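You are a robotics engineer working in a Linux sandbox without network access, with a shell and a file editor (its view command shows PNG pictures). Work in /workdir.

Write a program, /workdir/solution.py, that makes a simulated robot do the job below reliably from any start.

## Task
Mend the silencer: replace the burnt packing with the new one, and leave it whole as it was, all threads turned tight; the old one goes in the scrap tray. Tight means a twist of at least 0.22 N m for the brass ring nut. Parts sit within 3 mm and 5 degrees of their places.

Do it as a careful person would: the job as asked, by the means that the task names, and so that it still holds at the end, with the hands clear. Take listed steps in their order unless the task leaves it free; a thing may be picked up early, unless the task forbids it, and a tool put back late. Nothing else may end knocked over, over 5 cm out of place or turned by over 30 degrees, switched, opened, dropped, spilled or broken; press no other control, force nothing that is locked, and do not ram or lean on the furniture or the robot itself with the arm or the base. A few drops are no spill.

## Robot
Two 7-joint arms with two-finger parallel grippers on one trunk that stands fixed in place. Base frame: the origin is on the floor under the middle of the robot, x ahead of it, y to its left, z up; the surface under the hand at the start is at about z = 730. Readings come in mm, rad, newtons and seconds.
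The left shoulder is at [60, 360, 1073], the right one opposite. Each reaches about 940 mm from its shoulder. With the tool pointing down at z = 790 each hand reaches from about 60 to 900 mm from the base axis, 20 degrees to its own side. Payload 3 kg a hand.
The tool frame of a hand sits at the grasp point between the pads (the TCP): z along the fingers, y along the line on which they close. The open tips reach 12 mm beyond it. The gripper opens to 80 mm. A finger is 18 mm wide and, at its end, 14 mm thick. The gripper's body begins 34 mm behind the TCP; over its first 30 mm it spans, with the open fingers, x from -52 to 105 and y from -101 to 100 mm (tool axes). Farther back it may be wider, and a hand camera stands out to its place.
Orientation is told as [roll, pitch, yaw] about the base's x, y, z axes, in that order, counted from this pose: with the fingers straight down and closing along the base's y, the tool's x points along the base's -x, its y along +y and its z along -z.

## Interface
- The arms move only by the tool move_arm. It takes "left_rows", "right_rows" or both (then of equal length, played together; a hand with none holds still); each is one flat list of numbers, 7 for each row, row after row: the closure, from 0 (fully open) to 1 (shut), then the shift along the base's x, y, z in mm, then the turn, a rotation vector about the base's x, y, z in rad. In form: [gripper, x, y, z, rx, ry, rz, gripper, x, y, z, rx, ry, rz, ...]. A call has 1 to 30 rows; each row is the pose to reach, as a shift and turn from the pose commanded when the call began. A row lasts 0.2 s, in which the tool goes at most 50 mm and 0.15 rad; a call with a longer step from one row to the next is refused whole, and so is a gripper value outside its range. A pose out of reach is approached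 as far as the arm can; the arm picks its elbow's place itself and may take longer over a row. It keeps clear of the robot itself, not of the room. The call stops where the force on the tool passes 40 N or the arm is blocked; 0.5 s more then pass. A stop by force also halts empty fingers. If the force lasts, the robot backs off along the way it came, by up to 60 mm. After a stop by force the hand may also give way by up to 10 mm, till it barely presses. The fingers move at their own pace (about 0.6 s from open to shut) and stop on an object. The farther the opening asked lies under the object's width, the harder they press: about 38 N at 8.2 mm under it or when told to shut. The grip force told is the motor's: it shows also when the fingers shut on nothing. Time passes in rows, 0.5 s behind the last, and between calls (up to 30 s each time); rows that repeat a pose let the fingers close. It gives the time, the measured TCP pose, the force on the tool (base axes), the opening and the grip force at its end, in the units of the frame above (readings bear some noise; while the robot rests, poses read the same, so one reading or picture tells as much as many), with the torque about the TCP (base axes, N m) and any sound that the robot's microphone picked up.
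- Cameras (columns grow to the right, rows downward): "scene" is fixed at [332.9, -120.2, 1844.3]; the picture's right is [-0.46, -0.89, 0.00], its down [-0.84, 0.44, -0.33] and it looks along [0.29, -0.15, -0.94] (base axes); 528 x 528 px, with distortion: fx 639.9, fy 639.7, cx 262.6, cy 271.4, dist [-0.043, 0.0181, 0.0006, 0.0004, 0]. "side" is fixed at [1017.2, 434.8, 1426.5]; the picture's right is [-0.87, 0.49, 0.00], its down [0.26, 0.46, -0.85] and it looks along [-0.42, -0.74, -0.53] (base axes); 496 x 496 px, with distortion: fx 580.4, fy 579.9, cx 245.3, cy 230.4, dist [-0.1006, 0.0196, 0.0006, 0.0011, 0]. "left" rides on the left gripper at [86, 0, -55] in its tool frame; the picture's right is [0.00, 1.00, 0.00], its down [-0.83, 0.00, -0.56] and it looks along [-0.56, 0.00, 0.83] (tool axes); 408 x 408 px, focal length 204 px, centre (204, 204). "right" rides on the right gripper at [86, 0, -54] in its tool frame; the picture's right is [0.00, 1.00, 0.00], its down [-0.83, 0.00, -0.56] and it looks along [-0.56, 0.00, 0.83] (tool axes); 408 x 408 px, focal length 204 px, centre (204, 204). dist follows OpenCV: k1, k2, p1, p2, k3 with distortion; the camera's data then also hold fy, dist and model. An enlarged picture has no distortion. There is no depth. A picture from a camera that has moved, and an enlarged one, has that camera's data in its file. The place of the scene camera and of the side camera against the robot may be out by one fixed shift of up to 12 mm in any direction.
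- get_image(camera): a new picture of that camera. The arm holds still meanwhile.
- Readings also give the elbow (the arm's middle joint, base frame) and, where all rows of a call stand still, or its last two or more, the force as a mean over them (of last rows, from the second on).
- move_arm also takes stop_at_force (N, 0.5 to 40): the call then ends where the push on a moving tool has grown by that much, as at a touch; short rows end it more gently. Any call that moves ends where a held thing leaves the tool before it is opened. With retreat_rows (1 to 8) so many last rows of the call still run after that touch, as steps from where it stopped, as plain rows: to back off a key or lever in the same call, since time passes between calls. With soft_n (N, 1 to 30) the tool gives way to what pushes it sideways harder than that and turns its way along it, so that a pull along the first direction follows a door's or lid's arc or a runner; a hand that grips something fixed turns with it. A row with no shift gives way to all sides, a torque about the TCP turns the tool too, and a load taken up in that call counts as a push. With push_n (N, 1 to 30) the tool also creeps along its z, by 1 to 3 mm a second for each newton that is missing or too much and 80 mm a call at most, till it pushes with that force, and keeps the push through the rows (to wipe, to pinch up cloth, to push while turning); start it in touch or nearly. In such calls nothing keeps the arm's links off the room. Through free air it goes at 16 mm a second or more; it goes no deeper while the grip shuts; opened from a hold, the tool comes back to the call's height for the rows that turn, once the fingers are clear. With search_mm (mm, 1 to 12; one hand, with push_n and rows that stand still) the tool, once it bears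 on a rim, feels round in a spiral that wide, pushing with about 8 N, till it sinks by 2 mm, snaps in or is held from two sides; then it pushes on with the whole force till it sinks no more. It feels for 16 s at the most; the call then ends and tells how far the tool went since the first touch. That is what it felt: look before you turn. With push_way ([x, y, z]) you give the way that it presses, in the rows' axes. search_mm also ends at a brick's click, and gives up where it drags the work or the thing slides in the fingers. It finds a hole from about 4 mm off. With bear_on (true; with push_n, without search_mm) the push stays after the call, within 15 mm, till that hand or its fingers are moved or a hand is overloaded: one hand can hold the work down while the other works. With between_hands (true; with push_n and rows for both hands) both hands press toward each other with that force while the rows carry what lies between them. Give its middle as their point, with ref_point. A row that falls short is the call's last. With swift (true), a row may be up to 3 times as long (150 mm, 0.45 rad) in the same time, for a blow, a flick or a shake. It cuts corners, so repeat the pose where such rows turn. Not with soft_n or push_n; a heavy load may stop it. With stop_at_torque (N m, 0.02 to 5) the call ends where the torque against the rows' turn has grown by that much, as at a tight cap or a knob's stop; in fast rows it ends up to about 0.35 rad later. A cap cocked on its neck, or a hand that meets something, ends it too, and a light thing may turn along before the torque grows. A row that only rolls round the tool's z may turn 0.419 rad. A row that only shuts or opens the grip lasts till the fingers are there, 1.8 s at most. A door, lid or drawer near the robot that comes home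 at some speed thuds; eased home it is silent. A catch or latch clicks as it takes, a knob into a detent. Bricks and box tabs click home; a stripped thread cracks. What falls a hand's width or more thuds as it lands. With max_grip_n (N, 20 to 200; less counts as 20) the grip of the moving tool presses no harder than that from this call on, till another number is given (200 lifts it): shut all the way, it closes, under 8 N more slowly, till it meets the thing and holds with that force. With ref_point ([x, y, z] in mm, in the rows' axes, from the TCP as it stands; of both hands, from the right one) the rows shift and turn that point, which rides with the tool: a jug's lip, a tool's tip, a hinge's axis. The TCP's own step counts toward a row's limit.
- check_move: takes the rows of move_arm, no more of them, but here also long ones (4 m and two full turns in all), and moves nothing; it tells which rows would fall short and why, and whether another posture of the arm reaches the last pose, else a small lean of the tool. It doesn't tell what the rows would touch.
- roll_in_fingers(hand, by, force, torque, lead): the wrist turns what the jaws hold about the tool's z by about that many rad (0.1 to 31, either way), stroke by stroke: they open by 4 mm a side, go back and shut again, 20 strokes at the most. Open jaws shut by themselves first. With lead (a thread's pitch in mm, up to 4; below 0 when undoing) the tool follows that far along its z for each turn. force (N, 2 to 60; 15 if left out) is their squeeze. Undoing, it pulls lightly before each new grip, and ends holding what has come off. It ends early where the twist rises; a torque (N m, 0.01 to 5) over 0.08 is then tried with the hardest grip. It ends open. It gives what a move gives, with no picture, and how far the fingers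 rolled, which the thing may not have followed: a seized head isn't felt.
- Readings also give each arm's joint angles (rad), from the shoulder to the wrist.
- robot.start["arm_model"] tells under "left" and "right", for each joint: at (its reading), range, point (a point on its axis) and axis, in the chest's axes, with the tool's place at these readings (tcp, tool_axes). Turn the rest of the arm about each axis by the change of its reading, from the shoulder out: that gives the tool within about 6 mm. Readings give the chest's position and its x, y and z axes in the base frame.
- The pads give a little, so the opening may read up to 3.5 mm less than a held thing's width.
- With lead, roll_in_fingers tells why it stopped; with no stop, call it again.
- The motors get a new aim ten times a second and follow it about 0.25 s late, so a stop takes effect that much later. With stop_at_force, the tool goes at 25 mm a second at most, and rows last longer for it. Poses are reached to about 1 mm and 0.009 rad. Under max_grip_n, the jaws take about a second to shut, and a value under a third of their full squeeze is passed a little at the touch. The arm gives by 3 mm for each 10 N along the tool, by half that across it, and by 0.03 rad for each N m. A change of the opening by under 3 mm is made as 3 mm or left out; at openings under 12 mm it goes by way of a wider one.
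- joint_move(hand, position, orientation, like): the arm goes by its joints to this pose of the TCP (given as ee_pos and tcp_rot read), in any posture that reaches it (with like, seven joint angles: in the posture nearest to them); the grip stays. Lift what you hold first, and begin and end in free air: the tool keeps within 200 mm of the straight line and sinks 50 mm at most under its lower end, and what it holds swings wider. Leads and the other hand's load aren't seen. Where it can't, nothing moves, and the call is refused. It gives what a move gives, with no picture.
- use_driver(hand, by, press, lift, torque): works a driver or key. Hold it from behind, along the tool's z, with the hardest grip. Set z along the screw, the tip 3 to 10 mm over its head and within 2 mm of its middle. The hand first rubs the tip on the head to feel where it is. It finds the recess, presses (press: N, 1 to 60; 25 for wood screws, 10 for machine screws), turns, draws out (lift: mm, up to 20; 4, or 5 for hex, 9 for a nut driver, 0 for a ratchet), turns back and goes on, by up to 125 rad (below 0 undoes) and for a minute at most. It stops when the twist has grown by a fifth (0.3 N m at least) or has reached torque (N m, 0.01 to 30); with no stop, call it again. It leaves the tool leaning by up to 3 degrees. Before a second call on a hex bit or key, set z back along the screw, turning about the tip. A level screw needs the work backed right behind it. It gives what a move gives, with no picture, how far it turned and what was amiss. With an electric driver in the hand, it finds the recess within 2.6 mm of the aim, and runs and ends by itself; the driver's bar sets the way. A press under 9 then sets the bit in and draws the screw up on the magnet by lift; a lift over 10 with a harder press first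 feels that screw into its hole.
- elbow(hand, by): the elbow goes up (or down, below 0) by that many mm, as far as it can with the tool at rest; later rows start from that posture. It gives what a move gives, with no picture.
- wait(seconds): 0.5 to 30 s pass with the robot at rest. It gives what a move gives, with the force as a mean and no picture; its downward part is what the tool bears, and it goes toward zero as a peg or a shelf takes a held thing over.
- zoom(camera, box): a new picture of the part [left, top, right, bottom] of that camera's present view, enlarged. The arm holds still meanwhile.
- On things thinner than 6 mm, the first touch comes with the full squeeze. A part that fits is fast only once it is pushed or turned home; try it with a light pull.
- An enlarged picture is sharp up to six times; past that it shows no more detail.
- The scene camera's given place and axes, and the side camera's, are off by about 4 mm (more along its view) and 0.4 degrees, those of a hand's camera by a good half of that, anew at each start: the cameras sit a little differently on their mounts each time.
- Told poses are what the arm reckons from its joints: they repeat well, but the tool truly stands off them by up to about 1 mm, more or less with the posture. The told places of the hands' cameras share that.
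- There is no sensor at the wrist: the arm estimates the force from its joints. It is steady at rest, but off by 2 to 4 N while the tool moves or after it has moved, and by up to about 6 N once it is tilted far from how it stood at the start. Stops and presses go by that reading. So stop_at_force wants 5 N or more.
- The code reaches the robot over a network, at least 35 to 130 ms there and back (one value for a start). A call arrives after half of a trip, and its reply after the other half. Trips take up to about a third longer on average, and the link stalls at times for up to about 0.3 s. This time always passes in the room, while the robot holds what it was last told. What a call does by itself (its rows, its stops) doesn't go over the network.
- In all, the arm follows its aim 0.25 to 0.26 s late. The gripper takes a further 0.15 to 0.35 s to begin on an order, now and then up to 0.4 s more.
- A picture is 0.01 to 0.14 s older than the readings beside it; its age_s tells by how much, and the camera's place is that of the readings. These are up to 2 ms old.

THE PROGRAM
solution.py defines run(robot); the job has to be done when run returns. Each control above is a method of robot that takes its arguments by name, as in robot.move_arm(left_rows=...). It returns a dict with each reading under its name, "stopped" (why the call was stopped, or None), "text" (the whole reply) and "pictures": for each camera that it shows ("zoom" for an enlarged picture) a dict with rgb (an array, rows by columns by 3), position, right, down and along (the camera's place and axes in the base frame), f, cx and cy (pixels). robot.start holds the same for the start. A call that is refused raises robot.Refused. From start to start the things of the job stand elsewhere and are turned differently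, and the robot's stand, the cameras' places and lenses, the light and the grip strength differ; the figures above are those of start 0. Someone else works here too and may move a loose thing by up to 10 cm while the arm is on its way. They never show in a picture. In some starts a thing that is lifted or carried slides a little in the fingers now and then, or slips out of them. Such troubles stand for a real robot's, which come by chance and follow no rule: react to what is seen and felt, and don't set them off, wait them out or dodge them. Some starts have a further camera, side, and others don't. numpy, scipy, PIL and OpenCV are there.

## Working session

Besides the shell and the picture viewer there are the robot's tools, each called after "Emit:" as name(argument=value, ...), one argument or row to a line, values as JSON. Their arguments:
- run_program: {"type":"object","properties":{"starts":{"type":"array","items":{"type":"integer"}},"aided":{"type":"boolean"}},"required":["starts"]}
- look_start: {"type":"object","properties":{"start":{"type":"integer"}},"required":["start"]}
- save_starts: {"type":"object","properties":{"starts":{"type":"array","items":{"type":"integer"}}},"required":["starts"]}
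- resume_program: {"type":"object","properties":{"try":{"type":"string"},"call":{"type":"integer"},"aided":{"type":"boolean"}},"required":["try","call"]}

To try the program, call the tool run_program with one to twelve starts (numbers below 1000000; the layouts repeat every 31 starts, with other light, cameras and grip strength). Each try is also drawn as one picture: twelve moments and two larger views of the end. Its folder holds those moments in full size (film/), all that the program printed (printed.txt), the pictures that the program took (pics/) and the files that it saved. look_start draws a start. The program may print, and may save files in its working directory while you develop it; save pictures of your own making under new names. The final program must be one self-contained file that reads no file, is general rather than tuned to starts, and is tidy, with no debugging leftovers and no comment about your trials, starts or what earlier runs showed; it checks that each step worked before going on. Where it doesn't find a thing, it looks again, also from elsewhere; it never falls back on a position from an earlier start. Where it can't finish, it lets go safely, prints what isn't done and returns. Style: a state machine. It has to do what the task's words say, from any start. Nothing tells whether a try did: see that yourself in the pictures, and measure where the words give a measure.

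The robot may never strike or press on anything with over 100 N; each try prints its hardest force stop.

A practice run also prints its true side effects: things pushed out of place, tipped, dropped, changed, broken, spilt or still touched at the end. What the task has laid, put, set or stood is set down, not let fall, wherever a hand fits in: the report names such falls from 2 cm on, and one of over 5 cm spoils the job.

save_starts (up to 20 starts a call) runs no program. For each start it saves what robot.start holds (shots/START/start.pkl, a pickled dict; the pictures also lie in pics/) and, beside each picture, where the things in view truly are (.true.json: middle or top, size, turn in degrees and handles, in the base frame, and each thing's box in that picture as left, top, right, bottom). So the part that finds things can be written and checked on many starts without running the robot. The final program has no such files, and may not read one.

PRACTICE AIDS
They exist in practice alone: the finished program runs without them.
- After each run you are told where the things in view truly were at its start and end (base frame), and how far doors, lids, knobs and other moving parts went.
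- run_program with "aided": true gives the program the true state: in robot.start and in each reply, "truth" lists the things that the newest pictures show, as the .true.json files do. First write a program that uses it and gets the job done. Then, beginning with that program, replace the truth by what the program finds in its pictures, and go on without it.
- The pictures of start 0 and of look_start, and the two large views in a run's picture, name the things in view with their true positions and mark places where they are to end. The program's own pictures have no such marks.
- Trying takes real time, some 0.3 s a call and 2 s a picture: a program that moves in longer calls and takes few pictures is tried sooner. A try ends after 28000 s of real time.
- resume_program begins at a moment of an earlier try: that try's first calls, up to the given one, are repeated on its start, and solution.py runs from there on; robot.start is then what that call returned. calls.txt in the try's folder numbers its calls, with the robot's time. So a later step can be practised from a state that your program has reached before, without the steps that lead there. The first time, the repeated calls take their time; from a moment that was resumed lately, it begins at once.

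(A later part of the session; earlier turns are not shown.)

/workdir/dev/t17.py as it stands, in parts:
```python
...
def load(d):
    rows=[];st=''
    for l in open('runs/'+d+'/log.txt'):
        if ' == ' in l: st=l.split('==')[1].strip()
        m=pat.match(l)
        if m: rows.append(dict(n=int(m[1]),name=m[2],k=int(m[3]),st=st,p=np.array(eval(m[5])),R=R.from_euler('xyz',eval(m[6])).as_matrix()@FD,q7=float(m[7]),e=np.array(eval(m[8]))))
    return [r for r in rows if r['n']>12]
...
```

Emit:
run_program(
  starts=[217,218,219,220,221,222,223,224,225,226],
)

```text
start 217: the program ran to its end; ended at 718 s after 245 calls; force stops 0; side effects: none; picture: runs/039_start217/film.png
truly, at the start (base frame, mm): new packing middle [776.0, -177.0, 786.0], turned -21.0 degrees; silencer sleeve middle [760.0, -255.0, 832.0], turned -90.0 degrees; blue end cap middle [760.0, -255.0, 900.0], turned -90.0 degrees; brass ring nut middle [760.0, -255.0, 918.0], turned -90.0 degrees; scrap tray top [605.0, -138.0, 734.0], turned -90.0 degrees
truly, at the end (base frame, mm): new packing middle [760.0, -255.0, 831.0], turned -56.0 degrees; silencer sleeve middle [760.0, -255.0, 832.0], turned -75.0 degrees; blue end cap middle [760.0, -255.0, 900.0], turned -94.0 degrees; brass ring nut middle [760.0, -255.0, 918.0], turned -60.0 degrees; burnt packing middle [607.0, -136.0, 790.0], turned -61.0 degrees; scrap tray top [605.0, -138.0, 734.0], turned -90.0 degrees
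lift: the end cap slipped out of the fingers
carry: the arm was stopped: stopped in row 3 (right hand): the held thing left the tool; the commanded pose is now the measured one
The silencer is mended, its nut is tight, and the burnt packing is in the tray.

start 218: the program ran to its end; ended at 645 s after 203 calls; force stops 0; side effects: none; picture: runs/039_start218/film.png
truly, at the start (base frame, mm): new packing middle [814.0, -415.0, 786.0], turned 57.0 degrees; silencer sleeve middle [760.0, -305.0, 832.0], turned -90.0 degrees; blue end cap middle [760.0, -305.0, 900.0], turned -90.0 degrees; brass ring nut middle [760.0, -305.0, 918.0], turned -90.0 degrees; scrap tray top [618.0, -185.0, 734.0], turned -86.0 degrees; large white bulb middle [580.0, 83.0, 757.0], turned -90.0 degrees; small orange bulb middle [580.0, 35.0, 754.0], turned -90.0 degrees; small orange bulb middle [580.0, -13.0, 754.0], turned -90.0 degrees; wide red lens middle [695.0, -50.0, 757.0], turned -90.0 degrees; bulb rack middle [580.0, 35.0, 737.0], turned -90.0 degrees; red reflector button middle [660.0, 43.0, 737.0], turned -90.0 degrees; round orange lens middle [605.0, 200.0, 754.0], turned -90.0 degrees; chrome reflector bowl middle [670.0, 115.0, 741.0], turned -90.0 degrees; round orange lens middle [705.0, 200.0, 754.0], turned -90.0 degrees; black lamp housing middle [785.0, 65.0, 744.0], turned -90.0 degrees; scrap tray middle [618.0, -185.0, 747.0], turned -86.0 degrees
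truly, at the end (base frame, mm): new packing middle [761.0, -305.0, 831.0], turned 81.0 degrees; silencer sleeve middle [760.0, -305.0, 832.0], turned -91.0 degrees; blue end cap middle [760.0, -305.0, 900.0], turned -75.0 degrees; brass ring nut middle [760.0, -305.0, 918.0], turned -61.0 degrees; burnt packing middle [617.0, -185.0, 790.0], turned -92.0 degrees; scrap tray top [618.0, -185.0, 734.0], turned -86.0 degrees
The silencer is mended, its nut is tight, and the burnt packing is in the tray.

start 219: the program ran to its end; ended at 679 s after 203 calls; force stops 0; side effects: none; picture: runs/039_start219/film.png
truly, at the start (base frame, mm): new packing middle [755.0, 174.0, 786.0], turned -2.0 degrees; silencer sleeve middle [788.0, 286.0, 832.0], turned -45.0 degrees; blue end cap middle [788.0, 286.0, 900.0], turned -45.0 degrees; brass ring nut middle [788.0, 286.0, 918.0], turned -45.0 degrees; scrap tray top [608.0, 244.0, 734.0], turned -44.0 degrees; large white bulb middle [387.0, 433.0, 757.0], turned -45.0 degrees; small orange bulb middle [421.0, 399.0, 754.0], turned -45.0 degrees
truly, at the end (base frame, mm): new packing middle [788.0, 287.0, 831.0], turned 7.0 degrees; silencer sleeve middle [788.0, 287.0, 832.0], turned -46.0 degrees; blue end cap middle [788.0, 287.0, 900.0], turned 15.0 degrees; brass ring nut middle [788.0, 286.0, 918.0], turned 75.0 degrees; burnt packing middle [609.0, 243.0, 790.0], turned -37.0 degrees; scrap tray top [608.0, 244.0, 734.0], turned -44.0 degrees; door middle [470.0, -541.0, 999.0], turned to 0.1 degrees (shut 0.0, open 100.0)
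truly, parts that move: door turns from 0 (shut) to 100 (open) degrees: 0.1 at the start, 0.1 to 0.1 on the way, 0.1 at the end
The silencer is mended, its nut is tight, and the burnt packing is in the tray.

start 220: the program ran to its end; ended at 655 s after 204 calls; force stops 0; side effects: none; picture: runs/039_start220/film.png
truly, at the start (base frame, mm): new packing middle [722.0, -114.0, 786.0], turned -155.0 degrees; silencer sleeve middle [760.0, -255.0, 832.0], turned -90.0 degrees; blue end cap middle [760.0, -255.0, 900.0], turned -90.0 degrees; brass ring nut middle [760.0, -255.0, 918.0], turned -90.0 degrees; scrap tray top [623.0, -236.0, 734.0], turned -76.0 degrees; small orange bulb middle [580.0, 37.0, 754.0], turned -90.0 degrees; small orange bulb middle [580.0, 85.0, 754.0], turned -90.0 degrees; large white bulb middle [580.0, 133.0, 757.0], turned -90.0 degrees; wide red lens middle [695.0, 0.0, 757.0], turned -90.0 degrees; bulb rack middle [580.0, 85.0, 737.0], turned -90.0 degrees
truly, at the end (base frame, mm): new packing middle [760.0, -255.0, 831.0], turned -167.0 degrees; silencer sleeve middle [760.0, -255.0, 832.0], turned -75.0 degrees; blue end cap middle [760.0, -255.0, 900.0], turned -105.0 degrees; brass ring nut middle [760.0, -255.0, 918.0], turned -56.0 degrees; burnt packing middle [627.0, -234.0, 790.0], turned -72.0 degrees; scrap tray top [623.0, -236.0, 734.0], turned -76.0 degrees
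The silencer is mended, its nut is tight, and the burnt packing is in the tray.

start 221: the program ran to its end; ended at 729 s after 259 calls; force stops 0; side effects: none; picture: runs/039_start221/film.png
truly, at the start (base frame, mm): new packing middle [659.0, 411.0, 786.0], turned -90.0 degrees; silencer sleeve middle [753.0, 322.0, 832.0], turned -45.0 degrees; blue end cap middle [753.0, 322.0, 900.0], turned -45.0 degrees; brass ring nut middle [753.0, 322.0, 918.0], turned -45.0 degrees; scrap tray top [576.0, 294.0, 734.0], turned -40.0 degrees; large white bulb middle [352.0, 469.0, 757.0], turned -45.0 degrees; small orange bulb middle [385.0, 435.0, 754.0], turned -45.0 degrees; round orange lens middle [286.0, 569.0, 754.0], turned -45.0 degrees; small orange bulb middle [419.0, 401.0, 754.0], turned -45.0 degrees; round orange lens middle [357.0, 640.0, 754.0], turned -45.0 degrees; wide red lens middle [527.0, 456.0, 757.0], turned -45.0 degrees; chrome reflector bowl middle [393.0, 555.0, 741.0], turned -45.0 degrees; red reflector button middle [436.0, 497.0, 737.0], turned -45.0 degrees; bulb rack middle [385.0, 435.0, 737.0], turned -45.0 degrees
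truly, at the end (base frame, mm): new packing middle [753.0, 322.0, 831.0], turned -95.0 degrees; silencer sleeve middle [753.0, 321.0, 832.0], turned 150.0 degrees; blue end cap middle [753.0, 321.0, 900.0], turned -60.0 degrees; brass ring nut middle [753.0, 322.0, 918.0], turned 78.0 degrees; burnt packing middle [577.0, 294.0, 790.0], turned -4.0 degrees; scrap tray top [576.0, 294.0, 734.0], turned -40.0 degrees; door middle [435.0, -506.0, 999.0], turned to 0.1 degrees (shut 0.0, open 100.0)
truly, parts that move: door turns from 0 (shut) to 100 (open) degrees: 0.1 at the start, 0.1 to 0.1 on the way, 0.1 at the end
lift: the sleeve slipped out of the fingers
carry: the arm was stopped: stopped in row 15 (left hand): the held thing left the tool; the commanded pose is now the measured one
lift: the sleeve slipped out of the fingers
The silencer is mended, its nut is tight, and the burnt packing is in the tray.

start 222: the program ran to its end; ended at 658 s after 201 calls; force stops 0; side effects: none; picture: runs/039_start222/film.png
truly, at the start (base frame, mm): new packing middle [805.0, -169.0, 786.0], turned 89.0 degrees; silencer sleeve middle [760.0, -305.0, 832.0], turned -90.0 degrees; blue end cap middle [760.0, -305.0, 900.0], turned -90.0 degrees; brass ring nut middle [760.0, -305.0, 918.0], turned -90.0 degrees; scrap tray top [634.0, -279.0, 734.0], turned -91.0 degrees; large white bulb middle [580.0, 83.0, 757.0], turned -90.0 degrees; small orange bulb middle [580.0, 35.0, 754.0], turned -90.0 degrees; scrap tray middle [634.0, -279.0, 747.0], turned -91.0 degrees; small orange bulb middle [580.0, -13.0, 754.0], turned -90.0 degrees
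truly, at the end (base frame, mm): new packing middle [760.0, -305.0, 831.0], turned 64.0 degrees; silencer sleeve middle [760.0, -305.0, 832.0], turned -90.0 degrees; blue end cap middle [760.0, -305.0, 900.0], turned -61.0 degrees; brass ring nut middle [760.0, -305.0, 918.0], turned -63.0 degrees; burnt packing middle [635.0, -279.0, 790.0], turned -101.0 degrees; scrap tray top [634.0, -279.0, 734.0], turned -91.0 degrees
The silencer is mended, its nut is tight, and the burnt packing is in the tray.

start 223: the program ran to its end; ended at 649 s after 200 calls; force stops 0; side effects: none; picture: runs/039_start223/film.png
truly, at the start (base frame, mm): new packing middle [788.0, -134.0, 786.0], turned -128.0 degrees; silencer sleeve middle [760.0, -305.0, 832.0], turned -90.0 degrees; blue end cap middle [760.0, -305.0, 900.0], turned -90.0 degrees; brass ring nut middle [760.0, -305.0, 918.0], turned -90.0 degrees; scrap tray top [643.0, -186.0, 734.0], turned -94.0 degrees; large white bulb middle [580.0, 83.0, 757.0], turned -90.0 degrees; small orange bulb middle [580.0, 35.0, 754.0], turned -90.0 degrees; small orange bulb middle [580.0, -13.0, 754.0], turned -90.0 degrees; bulb rack middle [580.0, 35.0, 737.0], turned -90.0 degrees
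truly, at the end (base frame, mm): new packing middle [760.0, -305.0, 831.0], turned -140.0 degrees; silencer sleeve middle [761.0, -305.0, 832.0], turned -90.0 degrees; blue end cap middle [761.0, -305.0, 900.0], turned -90.0 degrees; brass ring nut middle [760.0, -305.0, 918.0], turned -59.0 degrees; burnt packing middle [645.0, -188.0, 790.0], turned -93.0 degrees; scrap tray top [643.0, -186.0, 734.0], turned -94.0 degrees
The silencer is mended, its nut is tight, and the burnt packing is in the tray.

start 224: the program ran to its end; ended at 656 s after 223 calls; force stops 0; side effects: none; picture: runs/039_start224/film.png
truly, at the start (base frame, mm): new packing middle [857.0, -289.0, 786.0], turned -160.0 degrees; silencer sleeve middle [760.0, -255.0, 832.0], turned -90.0 degrees; blue end cap middle [760.0, -255.0, 900.0], turned -90.0 degrees; brass ring nut middle [760.0, -255.0, 918.0], turned -90.0 degrees; scrap tray top [630.0, -137.0, 734.0], turned -100.0 degrees; small orange bulb middle [580.0, 37.0, 754.0], turned -90.0 degrees; small orange bulb middle [580.0, 85.0, 754.0], turned -90.0 degrees; large white bulb middle [580.0, 133.0, 757.0], turned -90.0 degrees
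truly, at the end (base frame, mm): new packing middle [760.0, -255.0, 831.0], turned -157.0 degrees; silencer sleeve middle [760.0, -255.0, 832.0], turned -90.0 degrees; blue end cap middle [760.0, -255.0, 900.0], turned -120.0 degrees; brass ring nut middle [760.0, -255.0, 918.0], turned -57.0 degrees; burnt packing middle [630.0, -137.0, 790.0], turned -92.0 degrees; scrap tray top [630.0, -137.0, 734.0], turned -100.0 degrees
The silencer is mended, its nut is tight, and the burnt packing is in the tray.

start 225: the program ran to its end; ended at 633 s after 200 calls; force stops 0; side effects: none; picture: runs/039_start225/film.png
truly, at the start (base frame, mm): new packing middle [676.0, 468.0, 786.0], turned -33.0 degrees; silencer sleeve middle [753.0, 322.0, 832.0], turned -45.0 degrees; blue end cap middle [753.0, 322.0, 900.0], turned -45.0 degrees; brass ring nut middle [753.0, 322.0, 918.0], turned -45.0 degrees; scrap tray top [600.0, 281.0, 734.0], turned -60.0 degrees; large white bulb middle [351.0, 469.0, 757.0], turned -45.0 degrees; small orange bulb middle [385.0, 435.0, 754.0], turned -45.0 degrees; small orange bulb middle [419.0, 401.0, 754.0], turned -45.0 degrees; wide red lens middle [527.0, 456.0, 757.0], turned -45.0 degrees; bulb rack middle [385.0, 435.0, 737.0], turned -45.0 degrees; red reflector button middle [436.0, 497.0, 737.0], turned -45.0 degrees; chrome reflector bowl middle [392.0, 555.0, 741.0], turned -45.0 degrees; round orange lens middle [286.0, 569.0, 754.0], turned -45.0 degrees
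truly, at the end (base frame, mm): new packing middle [754.0, 321.0, 831.0], turned -61.0 degrees; silencer sleeve middle [753.0, 322.0, 832.0], turned -45.0 degrees; blue end cap middle [753.0, 322.0, 900.0], turned -45.0 degrees; brass ring nut middle [753.0, 322.0, 918.0], turned 97.0 degrees; burnt packing middle [601.0, 279.0, 790.0], turned -5.0 degrees; scrap tray top [600.0, 281.0, 734.0], turned -60.0 degrees; door middle [435.0, -506.0, 999.0], turned to 0.1 degrees (shut 0.0, open 100.0)
truly, parts that move: door turns from 0 (shut) to 100 (open) degrees: 0.1 at the start, 0.1 to 0.1 on the way, 0.1 at the end
The silencer is mended, its nut is tight, and the burnt packing is in the tray.

start 226: the program ran to its end; ended at 663 s after 206 calls; force stops 0; side effects: none; picture: runs/039_start226/film.png
truly, at the start (base frame, mm): new packing middle [880.0, 170.0, 786.0], turned 67.0 degrees; silencer sleeve middle [824.0, 251.0, 832.0], turned -45.0 degrees; blue end cap middle [824.0, 251.0, 900.0], turned -45.0 degrees; brass ring nut middle [824.0, 251.0, 918.0], turned -45.0 degrees; scrap tray top [664.0, 208.0, 734.0], turned -62.0 degrees; wide red lens middle [598.0, 385.0, 757.0], turned -45.0 degrees; large white bulb middle [422.0, 398.0, 757.0], turned -45.0 degrees; small orange bulb middle [456.0, 364.0, 754.0], turned -45.0 degrees; small orange bulb middle [490.0, 330.0, 754.0], turned -45.0 degrees; red reflector button middle [507.0, 426.0, 737.0], turned -45.0 degrees; chrome reflector bowl middle [463.0, 484.0, 741.0], turned -45.0 degrees; round orange lens middle [428.0, 569.0, 754.0], turned -45.0 degrees; bulb rack middle [456.0, 364.0, 737.0], turned -45.0 degrees; round orange lens middle [357.0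, 498.0, 754.0], turned -45.0 degrees; black lamp housing middle [580.0, 530.0, 744.0], turned -45.0 degrees
truly, at the end (base frame, mm): silencer sleeve middle [824.0, 251.0, 832.0], turned -45.0 degrees; blue end cap middle [824.0, 251.0, 900.0], turned -45.0 degrees; brass ring nut middle [824.0, 251.0, 918.0], turned -104.0 degrees; burnt packing middle [666.0, 208.0, 790.0], turned -36.0 degrees; scrap tray top [665.0, 208.0, 734.0], turned -62.0 degrees
The silencer is mended, its nut is tight, and the burnt packing is in the tray.
```

View /workdir/runs/039_start226/film.png

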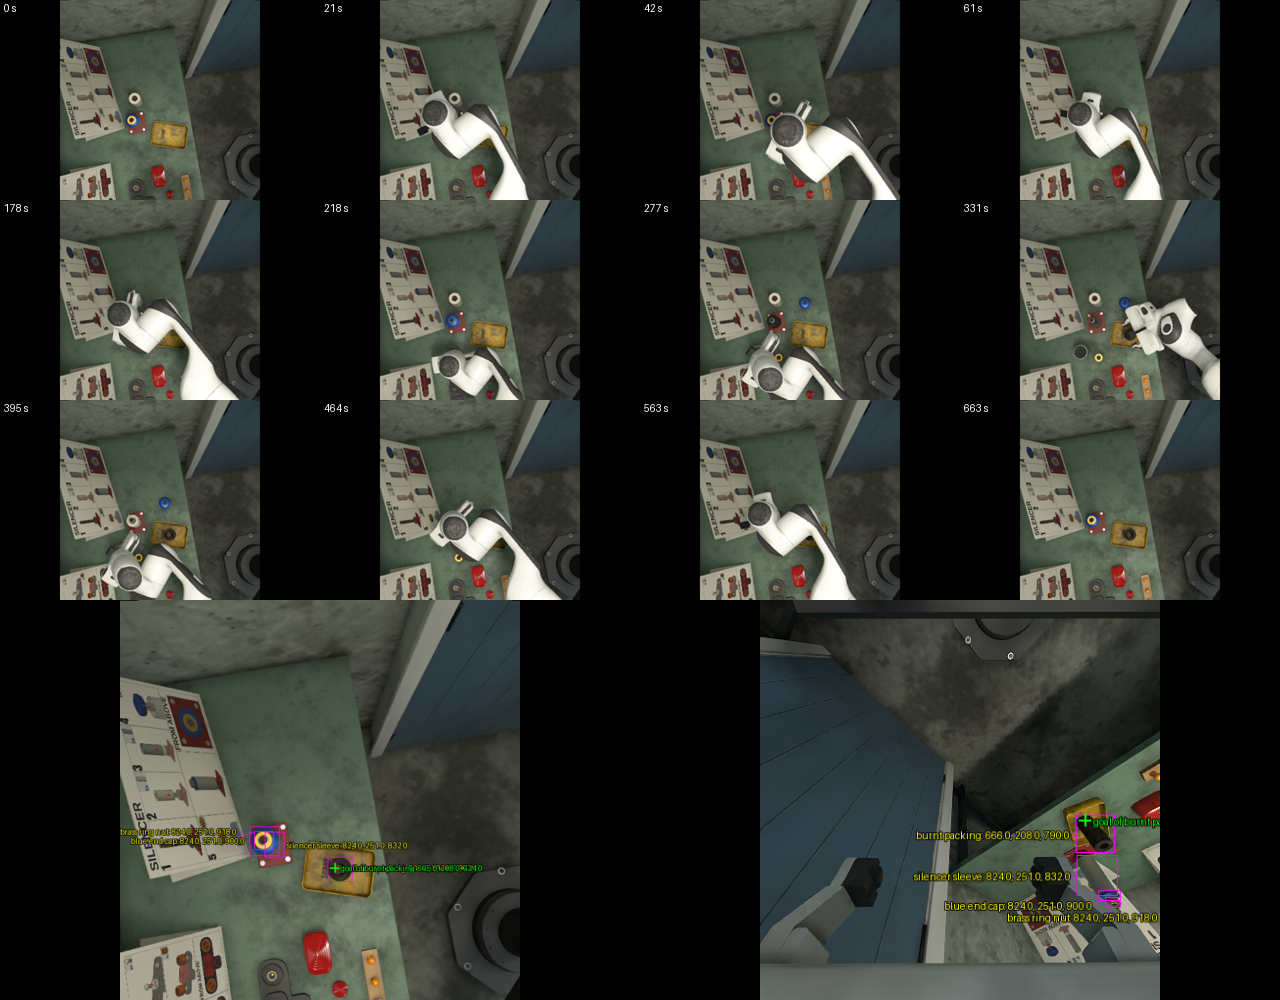

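```bash
cd /workdir; ls runs/039_start226 runs/039_start226/film; grep -n "roll_in" runs/039_start226/calls.txt | cut -c1-330; grep -h "roll_in_fingers" runs/036_start73/log.txt | cut -c1-520 | tail -3
```

```text
runs/039_start226:
calls.txt
film
film.png
pics
printed.txt
solution.py

runs/039_start226/film:
00_0s.png
01_21s.png
02_42s.png
03_61s.png
04_178s.png
05_218s.png
06_277s.png
07_331s.png
08_395s.png
09_464s.png
10_563s.png
11_663s.png
34:34 115.6 s roll_in_fingers
37:37 177.5 s roll_in_fingers
40:40 194.7 s roll_in_fingers
189:189 562.9 s roll_in_fingers
193:193 615.4 s roll_in_fingers
196:196 635.9 s roll_in_fingers
199:199 652.9 s roll_in_fingers
192 603s    roll_in_fingers 0 {'hand': 'right', 'by': 12.566370614359172, 'force': 30, 'lead': 1.5, 'torque': 0.38} [758.8, -304.8, 924.4] [-0.016, 0.007, -0.485] F [1.1, -0.8, -1.3] w 53.5 q7 0.538 el [311.0, -329.0, 1280.0]  ['fingers rolled: 12.566', 'strokes: 5']
196 626s    roll_in_fingers 0 {'hand': 'right', 'by': 12.566370614359172, 'force': 30, 'lead': 1.5, 'torque': 0.38} [758.8, -304.5, 926.3] [0.002, -0.002, 2.395] F [1.3, -0.6, -1.5] w 53.5 q7 -2.15 el [314.0, -391.0, 1276.0] the twist at the wrist rose to the torque asked for ['fingers rolled: 0.192', 'strokes: 2']
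199 643s    roll_in_fingers 0 {'hand': 'right', 'by': 12.566370614359172, 'force': 30, 'lead': 1.5, 'torque': 0.38} [759.4, -305.0, 926.6] [0.004, 0.0, 2.351] F [0.2, -1.0, -1.4] w 54.5 q7 -2.11 el [314.0, -390.0, 1276.0] the twist at the wrist rose to the torque asked for ['fingers rolled: 0.297', 'strokes: 2']
```

Emit:
run_program(
  starts=[227,228,229,230,231,232,233,234,235,236,237],
)

```text
start 227: the program ran to its end; ended at 652 s after 218 calls; force stops 0; side effects: none; picture: runs/040_start227/film.png
truly, at the start (base frame, mm): new packing middle [832.0, -103.0, 786.0], turned -126.0 degrees; silencer sleeve middle [760.0, -305.0, 832.0], turned -90.0 degrees; blue end cap middle [760.0, -305.0, 900.0], turned -90.0 degrees; brass ring nut middle [760.0, -305.0, 918.0], turned -90.0 degrees; scrap tray top [633.0, -192.0, 734.0], turned -83.0 degrees; small orange bulb middle [580.0, -13.0, 754.0], turned -90.0 degrees; small orange bulb middle [580.0, 35.0, 754.0], turned -90.0 degrees; large white bulb middle [580.0, 83.0, 757.0], turned -90.0 degrees; bulb rack middle [580.0, 35.0, 737.0], turned -90.0 degrees; wide red lens middle [695.0, -50.0, 757.0], turned -90.0 degrees
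truly, at the end (base frame, mm): new packing middle [760.0, -305.0, 831.0], turned -171.0 degrees; silencer sleeve middle [760.0, -305.0, 832.0], turned -105.0 degrees; blue end cap middle [760.0, -305.0, 900.0], turned -90.0 degrees; brass ring nut middle [760.0, -305.0, 918.0], turned -57.0 degrees; burnt packing middle [634.0, -189.0, 790.0], turned -63.0 degrees; scrap tray top [633.0, -192.0, 734.0], turned -83.0 degrees
The silencer is mended, its nut is tight, and the burnt packing is in the tray.

start 228: the program ran to its end; ended at 683 s after 227 calls; force stops 0; side effects: none; picture: runs/040_start228/film.png
truly, at the start (base frame, mm): new packing middle [830.0, -159.0, 786.0], turned -46.0 degrees; silencer sleeve middle [760.0, -305.0, 832.0], turned -90.0 degrees; blue end cap middle [760.0, -305.0, 900.0], turned -90.0 degrees; brass ring nut middle [760.0, -305.0, 918.0], turned -90.0 degrees; scrap tray top [674.0, -190.0, 734.0], turned -86.0 degrees
truly, at the end (base frame, mm): new packing middle [761.0, -305.0, 831.0], turned -56.0 degrees; silencer sleeve middle [760.0, -305.0, 832.0], turned -120.0 degrees; blue end cap middle [760.0, -305.0, 900.0], turned -90.0 degrees; brass ring nut middle [760.0, -305.0, 918.0], turned -6.0 degrees; burnt packing middle [676.0, -189.0, 790.0], turned -109.0 degrees; scrap tray top [674.0, -190.0, 734.0], turned -86.0 degrees
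The silencer is mended, its nut is tight, and the burnt packing is in the tray.

start 229: the program ran to its end; ended at 654 s after 202 calls; force stops 0; side effects: none; picture: runs/040_start229/film.png
truly, at the start (base frame, mm): new packing middle [778.0, -153.0, 786.0], turned -27.0 degrees; silencer sleeve middle [760.0, -305.0, 832.0], turned -90.0 degrees; blue end cap middle [760.0, -305.0, 900.0], turned -90.0 degrees; brass ring nut middle [760.0, -305.0, 918.0], turned -90.0 degrees; scrap tray top [621.0, -203.0, 734.0], turned -89.0 degrees; large white bulb middle [580.0, 83.0, 757.0], turned -90.0 degrees; small orange bulb middle [580.0, 35.0, 754.0], turned -90.0 degrees; small orange bulb middle [580.0, -13.0, 754.0], turned -90.0 degrees; wide red lens middle [695.0, -50.0, 757.0], turned -90.0 degrees; bulb rack middle [580.0, 35.0, 737.0], turned -90.0 degrees; red reflector button middle [660.0, 43.0, 737.0], turned -90.0 degrees; round orange lens middle [605.0, 200.0, 754.0], turned -90.0 degrees; chrome reflector bowl middle [670.0, 115.0, 741.0], turned -90.0 degrees; round orange lens middle [705.0, 200.0, 754.0], turned -90.0 degrees; black lamp housing middle [785.0, 65.0, 744.0], turned -90.0 degrees
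truly, at the end (base frame, mm): new packing middle [760.0, -305.0, 831.0], turned -38.0 degrees; silencer sleeve middle [760.0, -305.0, 832.0], turned -76.0 degrees; blue end cap middle [760.0, -305.0, 900.0], turned -91.0 degrees; brass ring nut middle [760.0, -305.0, 918.0], turned -63.0 degrees; burnt packing middle [625.0, -201.0, 790.0], turned -64.0 degrees; scrap tray top [621.0, -203.0, 734.0], turned -89.0 degrees
The silencer is mended, its nut is tight, and the burnt packing is in the tray.

start 230: the program ran to its end; ended at 697 s after 233 calls; force stops 0; side effects: none; picture: runs/040_start230/film.png
truly, at the start (base frame, mm): new packing middle [762.0, -181.0, 786.0], turned 140.0 degrees; silencer sleeve middle [760.0, -305.0, 832.0], turned -90.0 degrees; blue end cap middle [760.0, -305.0, 900.0], turned -90.0 degrees; brass ring nut middle [760.0, -305.0, 918.0], turned -90.0 degrees; scrap tray top [625.0, -249.0, 734.0], turned -85.0 degrees; small orange bulb middle [580.0, -13.0, 754.0], turned -90.0 degrees; small orange bulb middle [580.0, 35.0, 754.0], turned -90.0 degrees; large white bulb middle [580.0, 83.0, 757.0], turned -90.0 degrees; bulb rack middle [580.0, 35.0, 737.0], turned -90.0 degrees; wide red lens middle [695.0, -50.0, 757.0], turned -90.0 degrees; red reflector button middle [660.0, 43.0, 737.0], turned -90.0 degrees; round orange lens middle [605.0, 200.0, 754.0], turned -90.0 degrees; chrome reflector bowl middle [670.0, 115.0, 741.0], turned -90.0 degrees
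truly, at the end (base frame, mm): new packing middle [760.0, -305.0, 831.0], turned 130.0 degrees; silencer sleeve middle [760.0, -305.0, 832.0], turned -59.0 degrees; blue end cap middle [760.0, -305.0, 900.0], turned -101.0 degrees; brass ring nut middle [760.0, -305.0, 918.0], turned -62.0 degrees; burnt packing middle [629.0, -249.0, 790.0], turned -68.0 degrees; scrap tray top [625.0, -249.0, 734.0], turned -85.0 degrees
lift: the sleeve slipped out of the fingers
The silencer is mended, its nut is tight, and the burnt packing is in the tray.

start 231: the program ran to its end; ended at 658 s after 206 calls; force stops 0; side effects: none; picture: runs/040_start231/film.png
truly, at the start (base frame, mm): new packing middle [828.0, -189.0, 786.0], turned 101.0 degrees; silencer sleeve middle [760.0, -305.0, 832.0], turned -90.0 degrees; blue end cap middle [760.0, -305.0, 900.0], turned -90.0 degrees; brass ring nut middle [760.0, -305.0, 918.0], turned -90.0 degrees; scrap tray top [641.0, -200.0, 734.0], turned -91.0 degrees; small orange bulb middle [580.0, -13.0, 754.0], turned -90.0 degrees; small orange bulb middle [580.0, 35.0, 754.0], turned -90.0 degrees; wide red lens middle [695.0, -50.0, 757.0], turned -90.0 degrees; large white bulb middle [580.0, 83.0, 757.0], turned -90.0 degrees; bulb rack middle [580.0, 35.0, 737.0], turned -90.0 degrees; red reflector button middle [660.0, 43.0, 737.0], turned -90.0 degrees; chrome reflector bowl middle [670.0, 115.0, 741.0], turned -90.0 degrees; round orange lens middle [605.0, 200.0, 754.0], turned -90.0 degrees
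truly, at the end (base frame, mm): new packing middle [761.0, -305.0, 831.0], turned 96.0 degrees; silencer sleeve middle [760.0, -305.0, 832.0], turned -90.0 degrees; blue end cap middle [760.0, -305.0, 900.0], turned -90.0 degrees; brass ring nut middle [760.0, -305.0, 918.0], turned -60.0 degrees; burnt packing middle [641.0, -202.0, 790.0], turned -94.0 degrees; scrap tray top [641.0, -200.0, 734.0], turned -91.0 degrees
set_down: the ring nut slipped out of the fingers
The silencer is mended, its nut is tight, and the burnt packing is in the tray.

start 232: the program ran to its end; ended at 682 s after 221 calls; force stops 0; side effects: none; picture: runs/040_start232/film.png
truly, at the start (base frame, mm): new packing middle [827.0, -215.0, 786.0], turned -61.0 degrees; silencer sleeve middle [760.0, -305.0, 832.0], turned -90.0 degrees; blue end cap middle [760.0, -305.0, 900.0], turned -90.0 degrees; brass ring nut middle [760.0, -305.0, 918.0], turned -90.0 degrees; scrap tray top [616.0, -225.0, 734.0], turned -97.0 degrees; small orange bulb middle [580.0, -13.0, 754.0], turned -90.0 degrees; small orange bulb middle [580.0, 35.0, 754.0], turned -90.0 degrees; large white bulb middle [580.0, 83.0, 757.0], turned -90.0 degrees
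truly, at the end (base frame, mm): new packing middle [760.0, -305.0, 831.0], turned -81.0 degrees; silencer sleeve middle [760.0, -305.0, 832.0], turned -90.0 degrees; blue end cap middle [760.0, -306.0, 900.0], turned -90.0 degrees; brass ring nut middle [760.0, -305.0, 918.0], turned -60.0 degrees; burnt packing middle [620.0, -224.0, 790.0], turned -66.0 degrees; scrap tray top [616.0, -225.0, 734.0], turned -97.0 degrees
lift: the ring nut slipped out of the fingers
The silencer is mended, its nut is tight, and the burnt packing is in the tray.

start 233: the program ran to its end; ended at 647 s after 201 calls; force stops 0; side effects: none; picture: runs/040_start233/film.png
truly, at the start (base frame, mm): new packing middle [890.0, -168.0, 786.0], turned -176.0 degrees; silencer sleeve middle [760.0, -255.0, 832.0], turned -90.0 degrees; blue end cap middle [760.0, -255.0, 900.0], turned -90.0 degrees; brass ring nut middle [760.0, -255.0, 918.0], turned -90.0 degrees; scrap tray top [648.0, -153.0, 734.0], turned -89.0 degrees; large white bulb middle [580.0, 133.0, 757.0], turned -90.0 degrees; small orange bulb middle [580.0, 85.0, 754.0], turned -90.0 degrees; small orange bulb middle [580.0, 37.0, 754.0], turned -90.0 degrees; wide red lens middle [695.0, 0.0, 757.0], turned -90.0 degrees; bulb rack middle [580.0, 85.0, 737.0], turned -90.0 degrees; round orange lens middle [605.0, 250.0, 754.0], turned -90.0 degrees; red reflector button middle [660.0, 93.0, 737.0], turned -90.0 degrees; chrome reflector bowl middle [670.0, 165.0, 741.0], turned -90.0 degrees
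truly, at the end (base frame, mm): new packing middle [761.0, -254.0, 831.0], turned 180.0 degrees; silencer sleeve middle [760.0, -255.0, 832.0], turned -45.0 degrees; blue end cap middle [760.0, -255.0, 900.0], turned -90.0 degrees; brass ring nut middle [760.0, -255.0, 918.0], turned -58.0 degrees; burnt packing middle [653.0, -154.0, 790.0], turned -94.0 degrees; scrap tray top [648.0, -153.0, 734.0], turned -89.0 degrees
The silencer is mended, its nut is tight, and the burnt packing is in the tray.

start 234: the program ran to its end; ended at 660 s after 200 calls; force stops 0; side effects: none; picture: runs/040_start234/film.png
truly, at the start (base frame, mm): new packing middle [683.0, -263.0, 786.0], turned 120.0 degrees; silencer sleeve middle [760.0, -255.0, 832.0], turned -90.0 degrees; blue end cap middle [760.0, -255.0, 900.0], turned -90.0 degrees; brass ring nut middle [760.0, -255.0, 918.0], turned -90.0 degrees; scrap tray top [667.0, -139.0, 734.0], turned -91.0 degrees
truly, at the end (base frame, mm): new packing middle [760.0, -254.0, 831.0], turned 134.0 degrees; silencer sleeve middle [760.0, -255.0, 832.0], turned -90.0 degrees; blue end cap middle [760.0, -255.0, 900.0], turned -91.0 degrees; brass ring nut middle [760.0, -255.0, 918.0], turned -61.0 degrees; burnt packing middle [666.0, -139.0, 790.0], turned -94.0 degrees; scrap tray top [667.0, -139.0, 734.0], turned -91.0 degrees
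The silencer is mended, its nut is tight, and the burnt packing is in the tray.

start 235: the program ran to its end; ended at 975 s after 272 calls; force stops 1, the hardest at 40 N; side effects: none; picture: runs/040_start235/film.png
truly, at the start (base frame, mm): new packing middle [798.0, -58.0, 786.0], turned 16.0 degrees; silencer sleeve middle [760.0, -255.0, 832.0], turned -90.0 degrees; blue end cap middle [760.0, -255.0, 900.0], turned -90.0 degrees; brass ring nut middle [760.0, -255.0, 918.0], turned -90.0 degrees; scrap tray top [624.0, -213.0, 734.0], turned -82.0 degrees; small orange bulb middle [580.0, 37.0, 754.0], turned -90.0 degrees; small orange bulb middle [580.0, 85.0, 754.0], turned -90.0 degrees; large white bulb middle [580.0, 133.0, 757.0], turned -90.0 degrees; bulb rack middle [580.0, 85.0, 737.0], turned -90.0 degrees
truly, at the end (base frame, mm): new packing middle [760.0, -255.0, 831.0], turned -27.0 degrees; silencer sleeve middle [760.0, -255.0, 832.0], turned -91.0 degrees; blue end cap middle [760.0, -255.0, 900.0], turned -93.0 degrees; brass ring nut middle [760.0, -255.0, 918.0], turned -85.0 degrees; burnt packing middle [626.0, -213.0, 790.0], turned -69.0 degrees; scrap tray top [624.0, -213.0, 734.0], turned -82.0 degrees
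lift: the ring nut slipped out of the fingers
unscrew: the arm was stopped: the force on the tool passed its limit at 40 N (the readings are from after the stop); the commanded pose is now the measured one
lift: the ring nut slipped out of the fingers
The silencer is mended, its nut is tight, and the burnt packing is in the tray.

start 236: the program ran to its end; ended at 680 s after 219 calls; force stops 0; side effects: none; picture: runs/040_start236/film.png
truly, at the start (base frame, mm): new packing middle [667.0, 426.0, 786.0], turned 131.0 degrees; silencer sleeve middle [753.0, 322.0, 832.0], turned -45.0 degrees; blue end cap middle [753.0, 322.0, 900.0], turned -45.0 degrees; brass ring nut middle [753.0, 322.0, 918.0], turned -45.0 degrees; scrap tray top [567.0, 304.0, 734.0], turned -43.0 degrees; small orange bulb middle [419.0, 401.0, 754.0], turned -45.0 degrees; small orange bulb middle [385.0, 435.0, 754.0], turned -45.0 degrees; large white bulb middle [352.0, 469.0, 757.0], turned -45.0 degrees; wide red lens middle [527.0, 456.0, 757.0], turned -45.0 degrees; bulb rack middle [385.0, 435.0, 737.0], turned -45.0 degrees; red reflector button middle [436.0, 497.0, 737.0], turned -45.0 degrees; chrome reflector bowl middle [393.0, 555.0, 741.0], turned -45.0 degrees; round orange lens middle [286.0, 569.0, 754.0], turned -45.0 degrees; scrap tray middle [567.0, 304.0, 747.0], turned -43.0 degrees; round orange lens middle [357.0, 640.0, 754.0], turned -45.0 degrees; black lamp housing middle [509.0, 601.0, 744.0], turned -45.0 degrees
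truly, at the end (base frame, mm): new packing middle [753.0, 322.0, 831.0], turned 122.0 degrees; silencer sleeve middle [753.0, 322.0, 832.0], turned -45.0 degrees; blue end cap middle [753.0, 322.0, 900.0], turned -44.0 degrees; brass ring nut middle [753.0, 322.0, 918.0], turned 97.0 degrees; burnt packing middle [567.0, 303.0, 790.0], turned -63.0 degrees; scrap tray top [567.0, 304.0, 734.0], turned -43.0 degrees; door middle [435.0, -506.0, 999.0], turned to 0.1 degrees (shut 0.0, open 100.0)
truly, parts that move: door turns from 0 (shut) to 100 (open) degrees: 0.1 at the start, 0.1 to 0.1 on the way, 0.1 at the end
lift: the ring nut slipped out of the fingers
The silencer is mended, its nut is tight, and the burnt packing is in the tray.

start 237: the program ran to its end; ended at 611 s after 287 calls; force stops 0; side effects: sil cap on the floor; picture: runs/040_start237/film.png
truly, at the start (base frame, mm): new packing middle [809.0, -102.0, 786.0], turned 98.0 degrees; silencer sleeve middle [760.0, -305.0, 832.0], turned -90.0 degrees; blue end cap middle [760.0, -305.0, 900.0], turned -90.0 degrees; brass ring nut middle [760.0, -305.0, 918.0], turned -90.0 degrees; scrap tray top [620.0, -256.0, 734.0], turned -108.0 degrees; small orange bulb middle [580.0, -13.0, 754.0], turned -90.0 degrees; small orange bulb middle [580.0, 35.0, 754.0], turned -90.0 degrees; large white bulb middle [580.0, 83.0, 757.0], turned -90.0 degrees; bulb rack middle [580.0, 35.0, 737.0], turned -90.0 degrees; wide red lens middle [695.0, -50.0, 757.0], turned -90.0 degrees; red reflector button middle [660.0, 43.0, 737.0], turned -90.0 degrees
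truly, at the end (base frame, mm): new packing middle [761.0, -305.0, 831.0], turned 53.0 degrees; silencer sleeve middle [760.0, -305.0, 832.0], turned -134.0 degrees; blue end cap middle [799.0, 152.0, 11.0], turned -56.0 degrees; brass ring nut middle [713.0, -446.0, 737.0], turned -43.0 degrees; burnt packing middle [615.0, -251.0, 790.0], turned -70.0 degrees; scrap tray top [613.0, -249.0, 734.0], turned -110.0 degrees
carry: the arm was stopped: stopped in row 12 (right hand): the held thing left the tool; the commanded pose is now the measured one
carry: the arm was stopped: stopped in row 10 (right hand): the held thing left the tool; the commanded pose is now the measured one
The end cap wasn't found.
Not done: the silencer isn't put together with the new packing.
Not done: the ring nut hasn't been turned tight.
```

View /workdir/runs/040_start237/film.png

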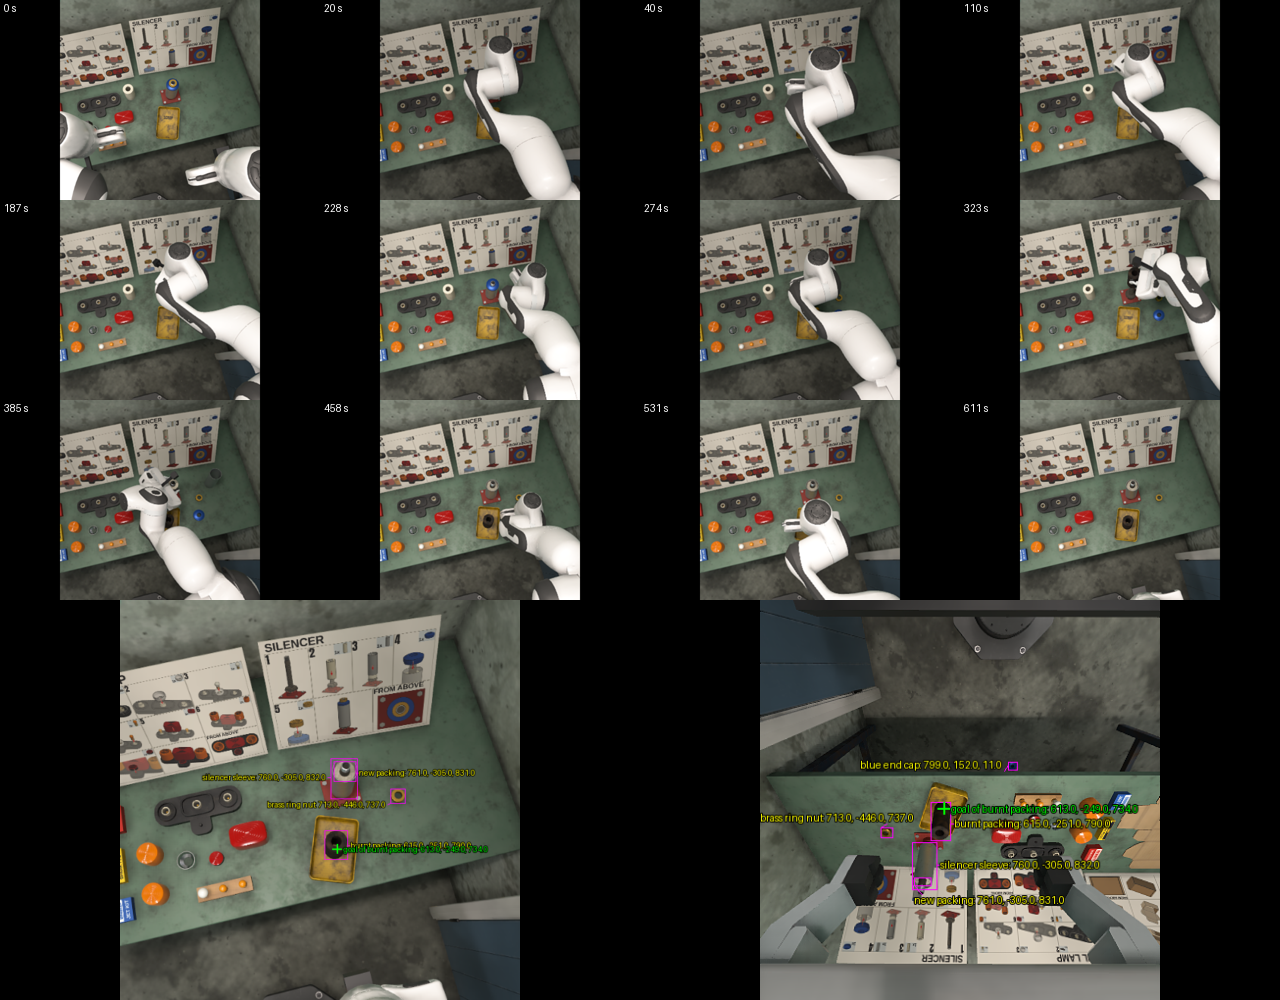

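```bash
cd /workdir; head -3 runs/040_start237/calls.txt; awk 'NR>=50 && NR<=200' runs/040_start237/calls.txt | grep -v "check_move\|zoom\|get_image" | grep -n "wait\|stopped" | head; ls runs/040_start237/pics | grep png | tr '\n' ' ' | cut -c1-1800; sed -n 36,75p runs/040_start235/calls.txt | tr '\n' ';'
```

```text
1 2.7 s move_arm
2 4.5 s move_arm
3 4.5 s get_image
83:174 468.0 s wait
000_left.png 000_right.png 000_scene.png 000_side.png 003_scene.png 004_side.png 007_right.png 008_zoom.png 011_zoom.png 015_zoom.png 017_zoom.png 020_zoom.png 029_right.png 032_right.png 033_zoom.png 034_right.png 052_zoom.png 061_right.png 065_right.png 066_zoom.png 067_zoom.png 068_zoom.png 069_zoom.png 070_zoom.png 071_zoom.png 076_right.png 077_zoom.png 078_right.png 087_zoom.png 090_zoom.png 096_zoom.png 107_zoom.png 111_zoom.png 116_zoom.png 128_zoom.png 131_zoom.png 132_right.png 138_zoom.png 144_zoom.png 150_zoom.png 153_zoom.png 161_zoom.png 166_zoom.png 174_zoom.png 177_zoom.png 185_zoom.png 190_zoom.png 197_zoom.png 204_right.png 206_scene.png 210_right.png 211_zoom.png 212_zoom.png 213_zoom.png 214_zoom.png 215_zoom.png 216_zoom.png 220_right.png 221_zoom.png 222_zoom.png 223_zoom.png 224_zoom.png 225_zoom.png 226_zoom.png 230_right.png 231_zoom.png 232_zoom.png 233_zoom.png 235_zoom.png 236_zoom.png 237_zoom.png 238_side.png 241_right.png 244_right.png 246_right.png 248_right.png 250_right.png 253_right.png 255_right.png 257_right.png 259_right.png 261_right.png 265_right.png 266_zoom.png 267_zoom.png 268_zoom.png 269_zoom.png 270_zoom.png 271_zoom.png 275_right.png 276_zoom.png 277_zoom.png 278_zoom.png 279_zoom.png 280_zoom.png 281_zoom.png 284_right.png 285_zoom.png 286_zoom.png 287_zoom.png 288_zoom.png 289_zoom.png 290_zoom.png 292_right.png 295_right.png 296_zoom.png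 297_zoom.png 298_zoom.png 299_zoom.png 300_zoom.png 301_zoom.png 303_right.png 308_right.png 309_zoom.png 310_zoom.png 311_zoom.png 312_zoom.png 313_zoom.png 314_zoom.png 
36 183.1 s roll_in_fingers;37 189.1 s move_arm;38 190.2 s move_arm;39 200.4 s roll_in_fingers;40 201.8 s move_arm;41 203.9 s wait;42 206.0 s move_arm;43 207.4 s move_arm;44 214.1 s move_arm;45 215.2 s move_arm;46 216.7 s move_arm;47 216.7 s get_image;48 216.8 s zoom;49 217.1 s get_image;50 219.6 s move_arm;51 220.7 s move_arm;52 224.3 s move_arm;53 225.4 s move_arm;54 241.0 s roll_in_fingers;55 243.0 s wait;56 244.6 s move_arm;57 246.8 s move_arm;58 247.9 s move_arm;59 253.6 s move_arm;60 255.8 s move_arm;61 257.0 s move_arm;62 260.5 s move_arm;63 261.7 s move_arm;64 262.9 s move_arm;65 347.2 s roll_in_fingers;66 352.4 s move_arm;67 353.5 s move_arm;68 430.3 s roll_in_fingers;69 435.3 s move_arm;70 436.4 s move_arm;71 446.6 s roll_in_fingers;72 448.8 s move_arm;73 448.9 s zoom;74 449.3 s check_move;75 455.9 s move_arm;
```

```bash
cd /workdir; grep -n "wait" runs/040_start237/calls.txt; sed -n 160,185p runs/040_start237/calls.txt | tr '\n' ';'; python3 - <<'E'
from PIL import Image, ImageDraw
import json
d='runs/040_start237/pics/'
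fs=['052_zoom','061_right','065_right','076_right','096_zoom','107_zoom','185_zoom','190_zoom','197_zoom','204_right','206_scene','210_right']
im=Image.new('RGB',(4*300,3*300))
for i,f in enumerate(fs):
    p=Image.open(d+f+'.png').convert('RGB').resize((300,300)); ImageDraw.Draw(p).text((3,3),f+' '+str([round(v) for v in json.load(open(d+f+'.json')).get('position',[])]),fill=(255,255,0)); im.paste(p,(i%4*300,i//4*300))
im.save('dev/t.png')
E
```

```text
45:45 200.3 s wait
174:174 468.0 s wait
160 441.7 s zoom;161 442.4 s check_move;162 443.2 s move_arm;163 445.5 s move_arm;164 450.3 s move_arm;165 450.4 s zoom;166 451.8 s move_arm;167 452.9 s move_arm;168 458.3 s move_arm;169 460.0 s move_arm;170 463.1 s move_arm;171 463.2 s zoom;172 463.4 s check_move;173 466.0 s move_arm;174 468.0 s wait;175 470.2 s move_arm;176 471.7 s move_arm;177 474.0 s move_arm;178 474.0 s get_image;179 478.1 s move_arm;180 478.1 s get_image;181 483.2 s move_arm;182 485.8 s move_arm;183 486.6 s elbow;184 486.6 s get_image;185 486.9 s zoom;
```

View /workdir/dev/t.png

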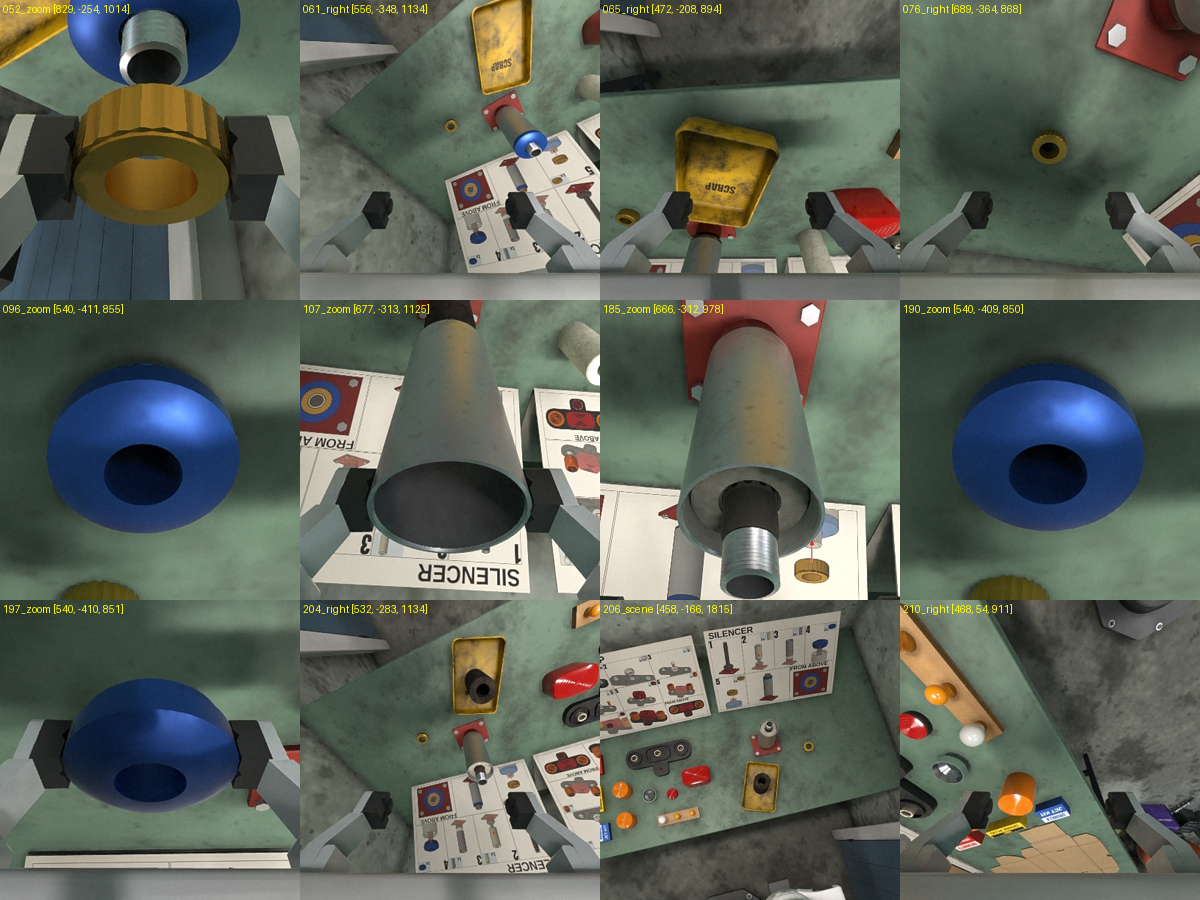

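```bash
cd /workdir; sed -n 28,36p runs/040_start235/calls.txt | tr '\n' ';'; cat > solution.py <<'E'
def run(robot):
    s = robot.start
    print({k: v for k, v in s.items() if k.startswith('right') or k == 'stopped'})
    print([l for l in s['text'].split('\n') if not l.startswith(('left', 'right', 'chest'))][:8])
    print([(t['name'], t.get('centre'), t.get('tilt'), t.get('turn')) for t in robot.get_image(camera='right').get('truth', []) if 'nut' in t['name'] or 'cap' in t['name']])
E
```

```text
28 50.0 s get_image;29 53.3 s move_arm;30 54.5 s move_arm;31 58.0 s move_arm;32 59.2 s move_arm;33 121.4 s roll_in_fingers;34 127.4 s move_arm;35 128.5 s move_arm;36 183.1 s roll_in_fingers;
```

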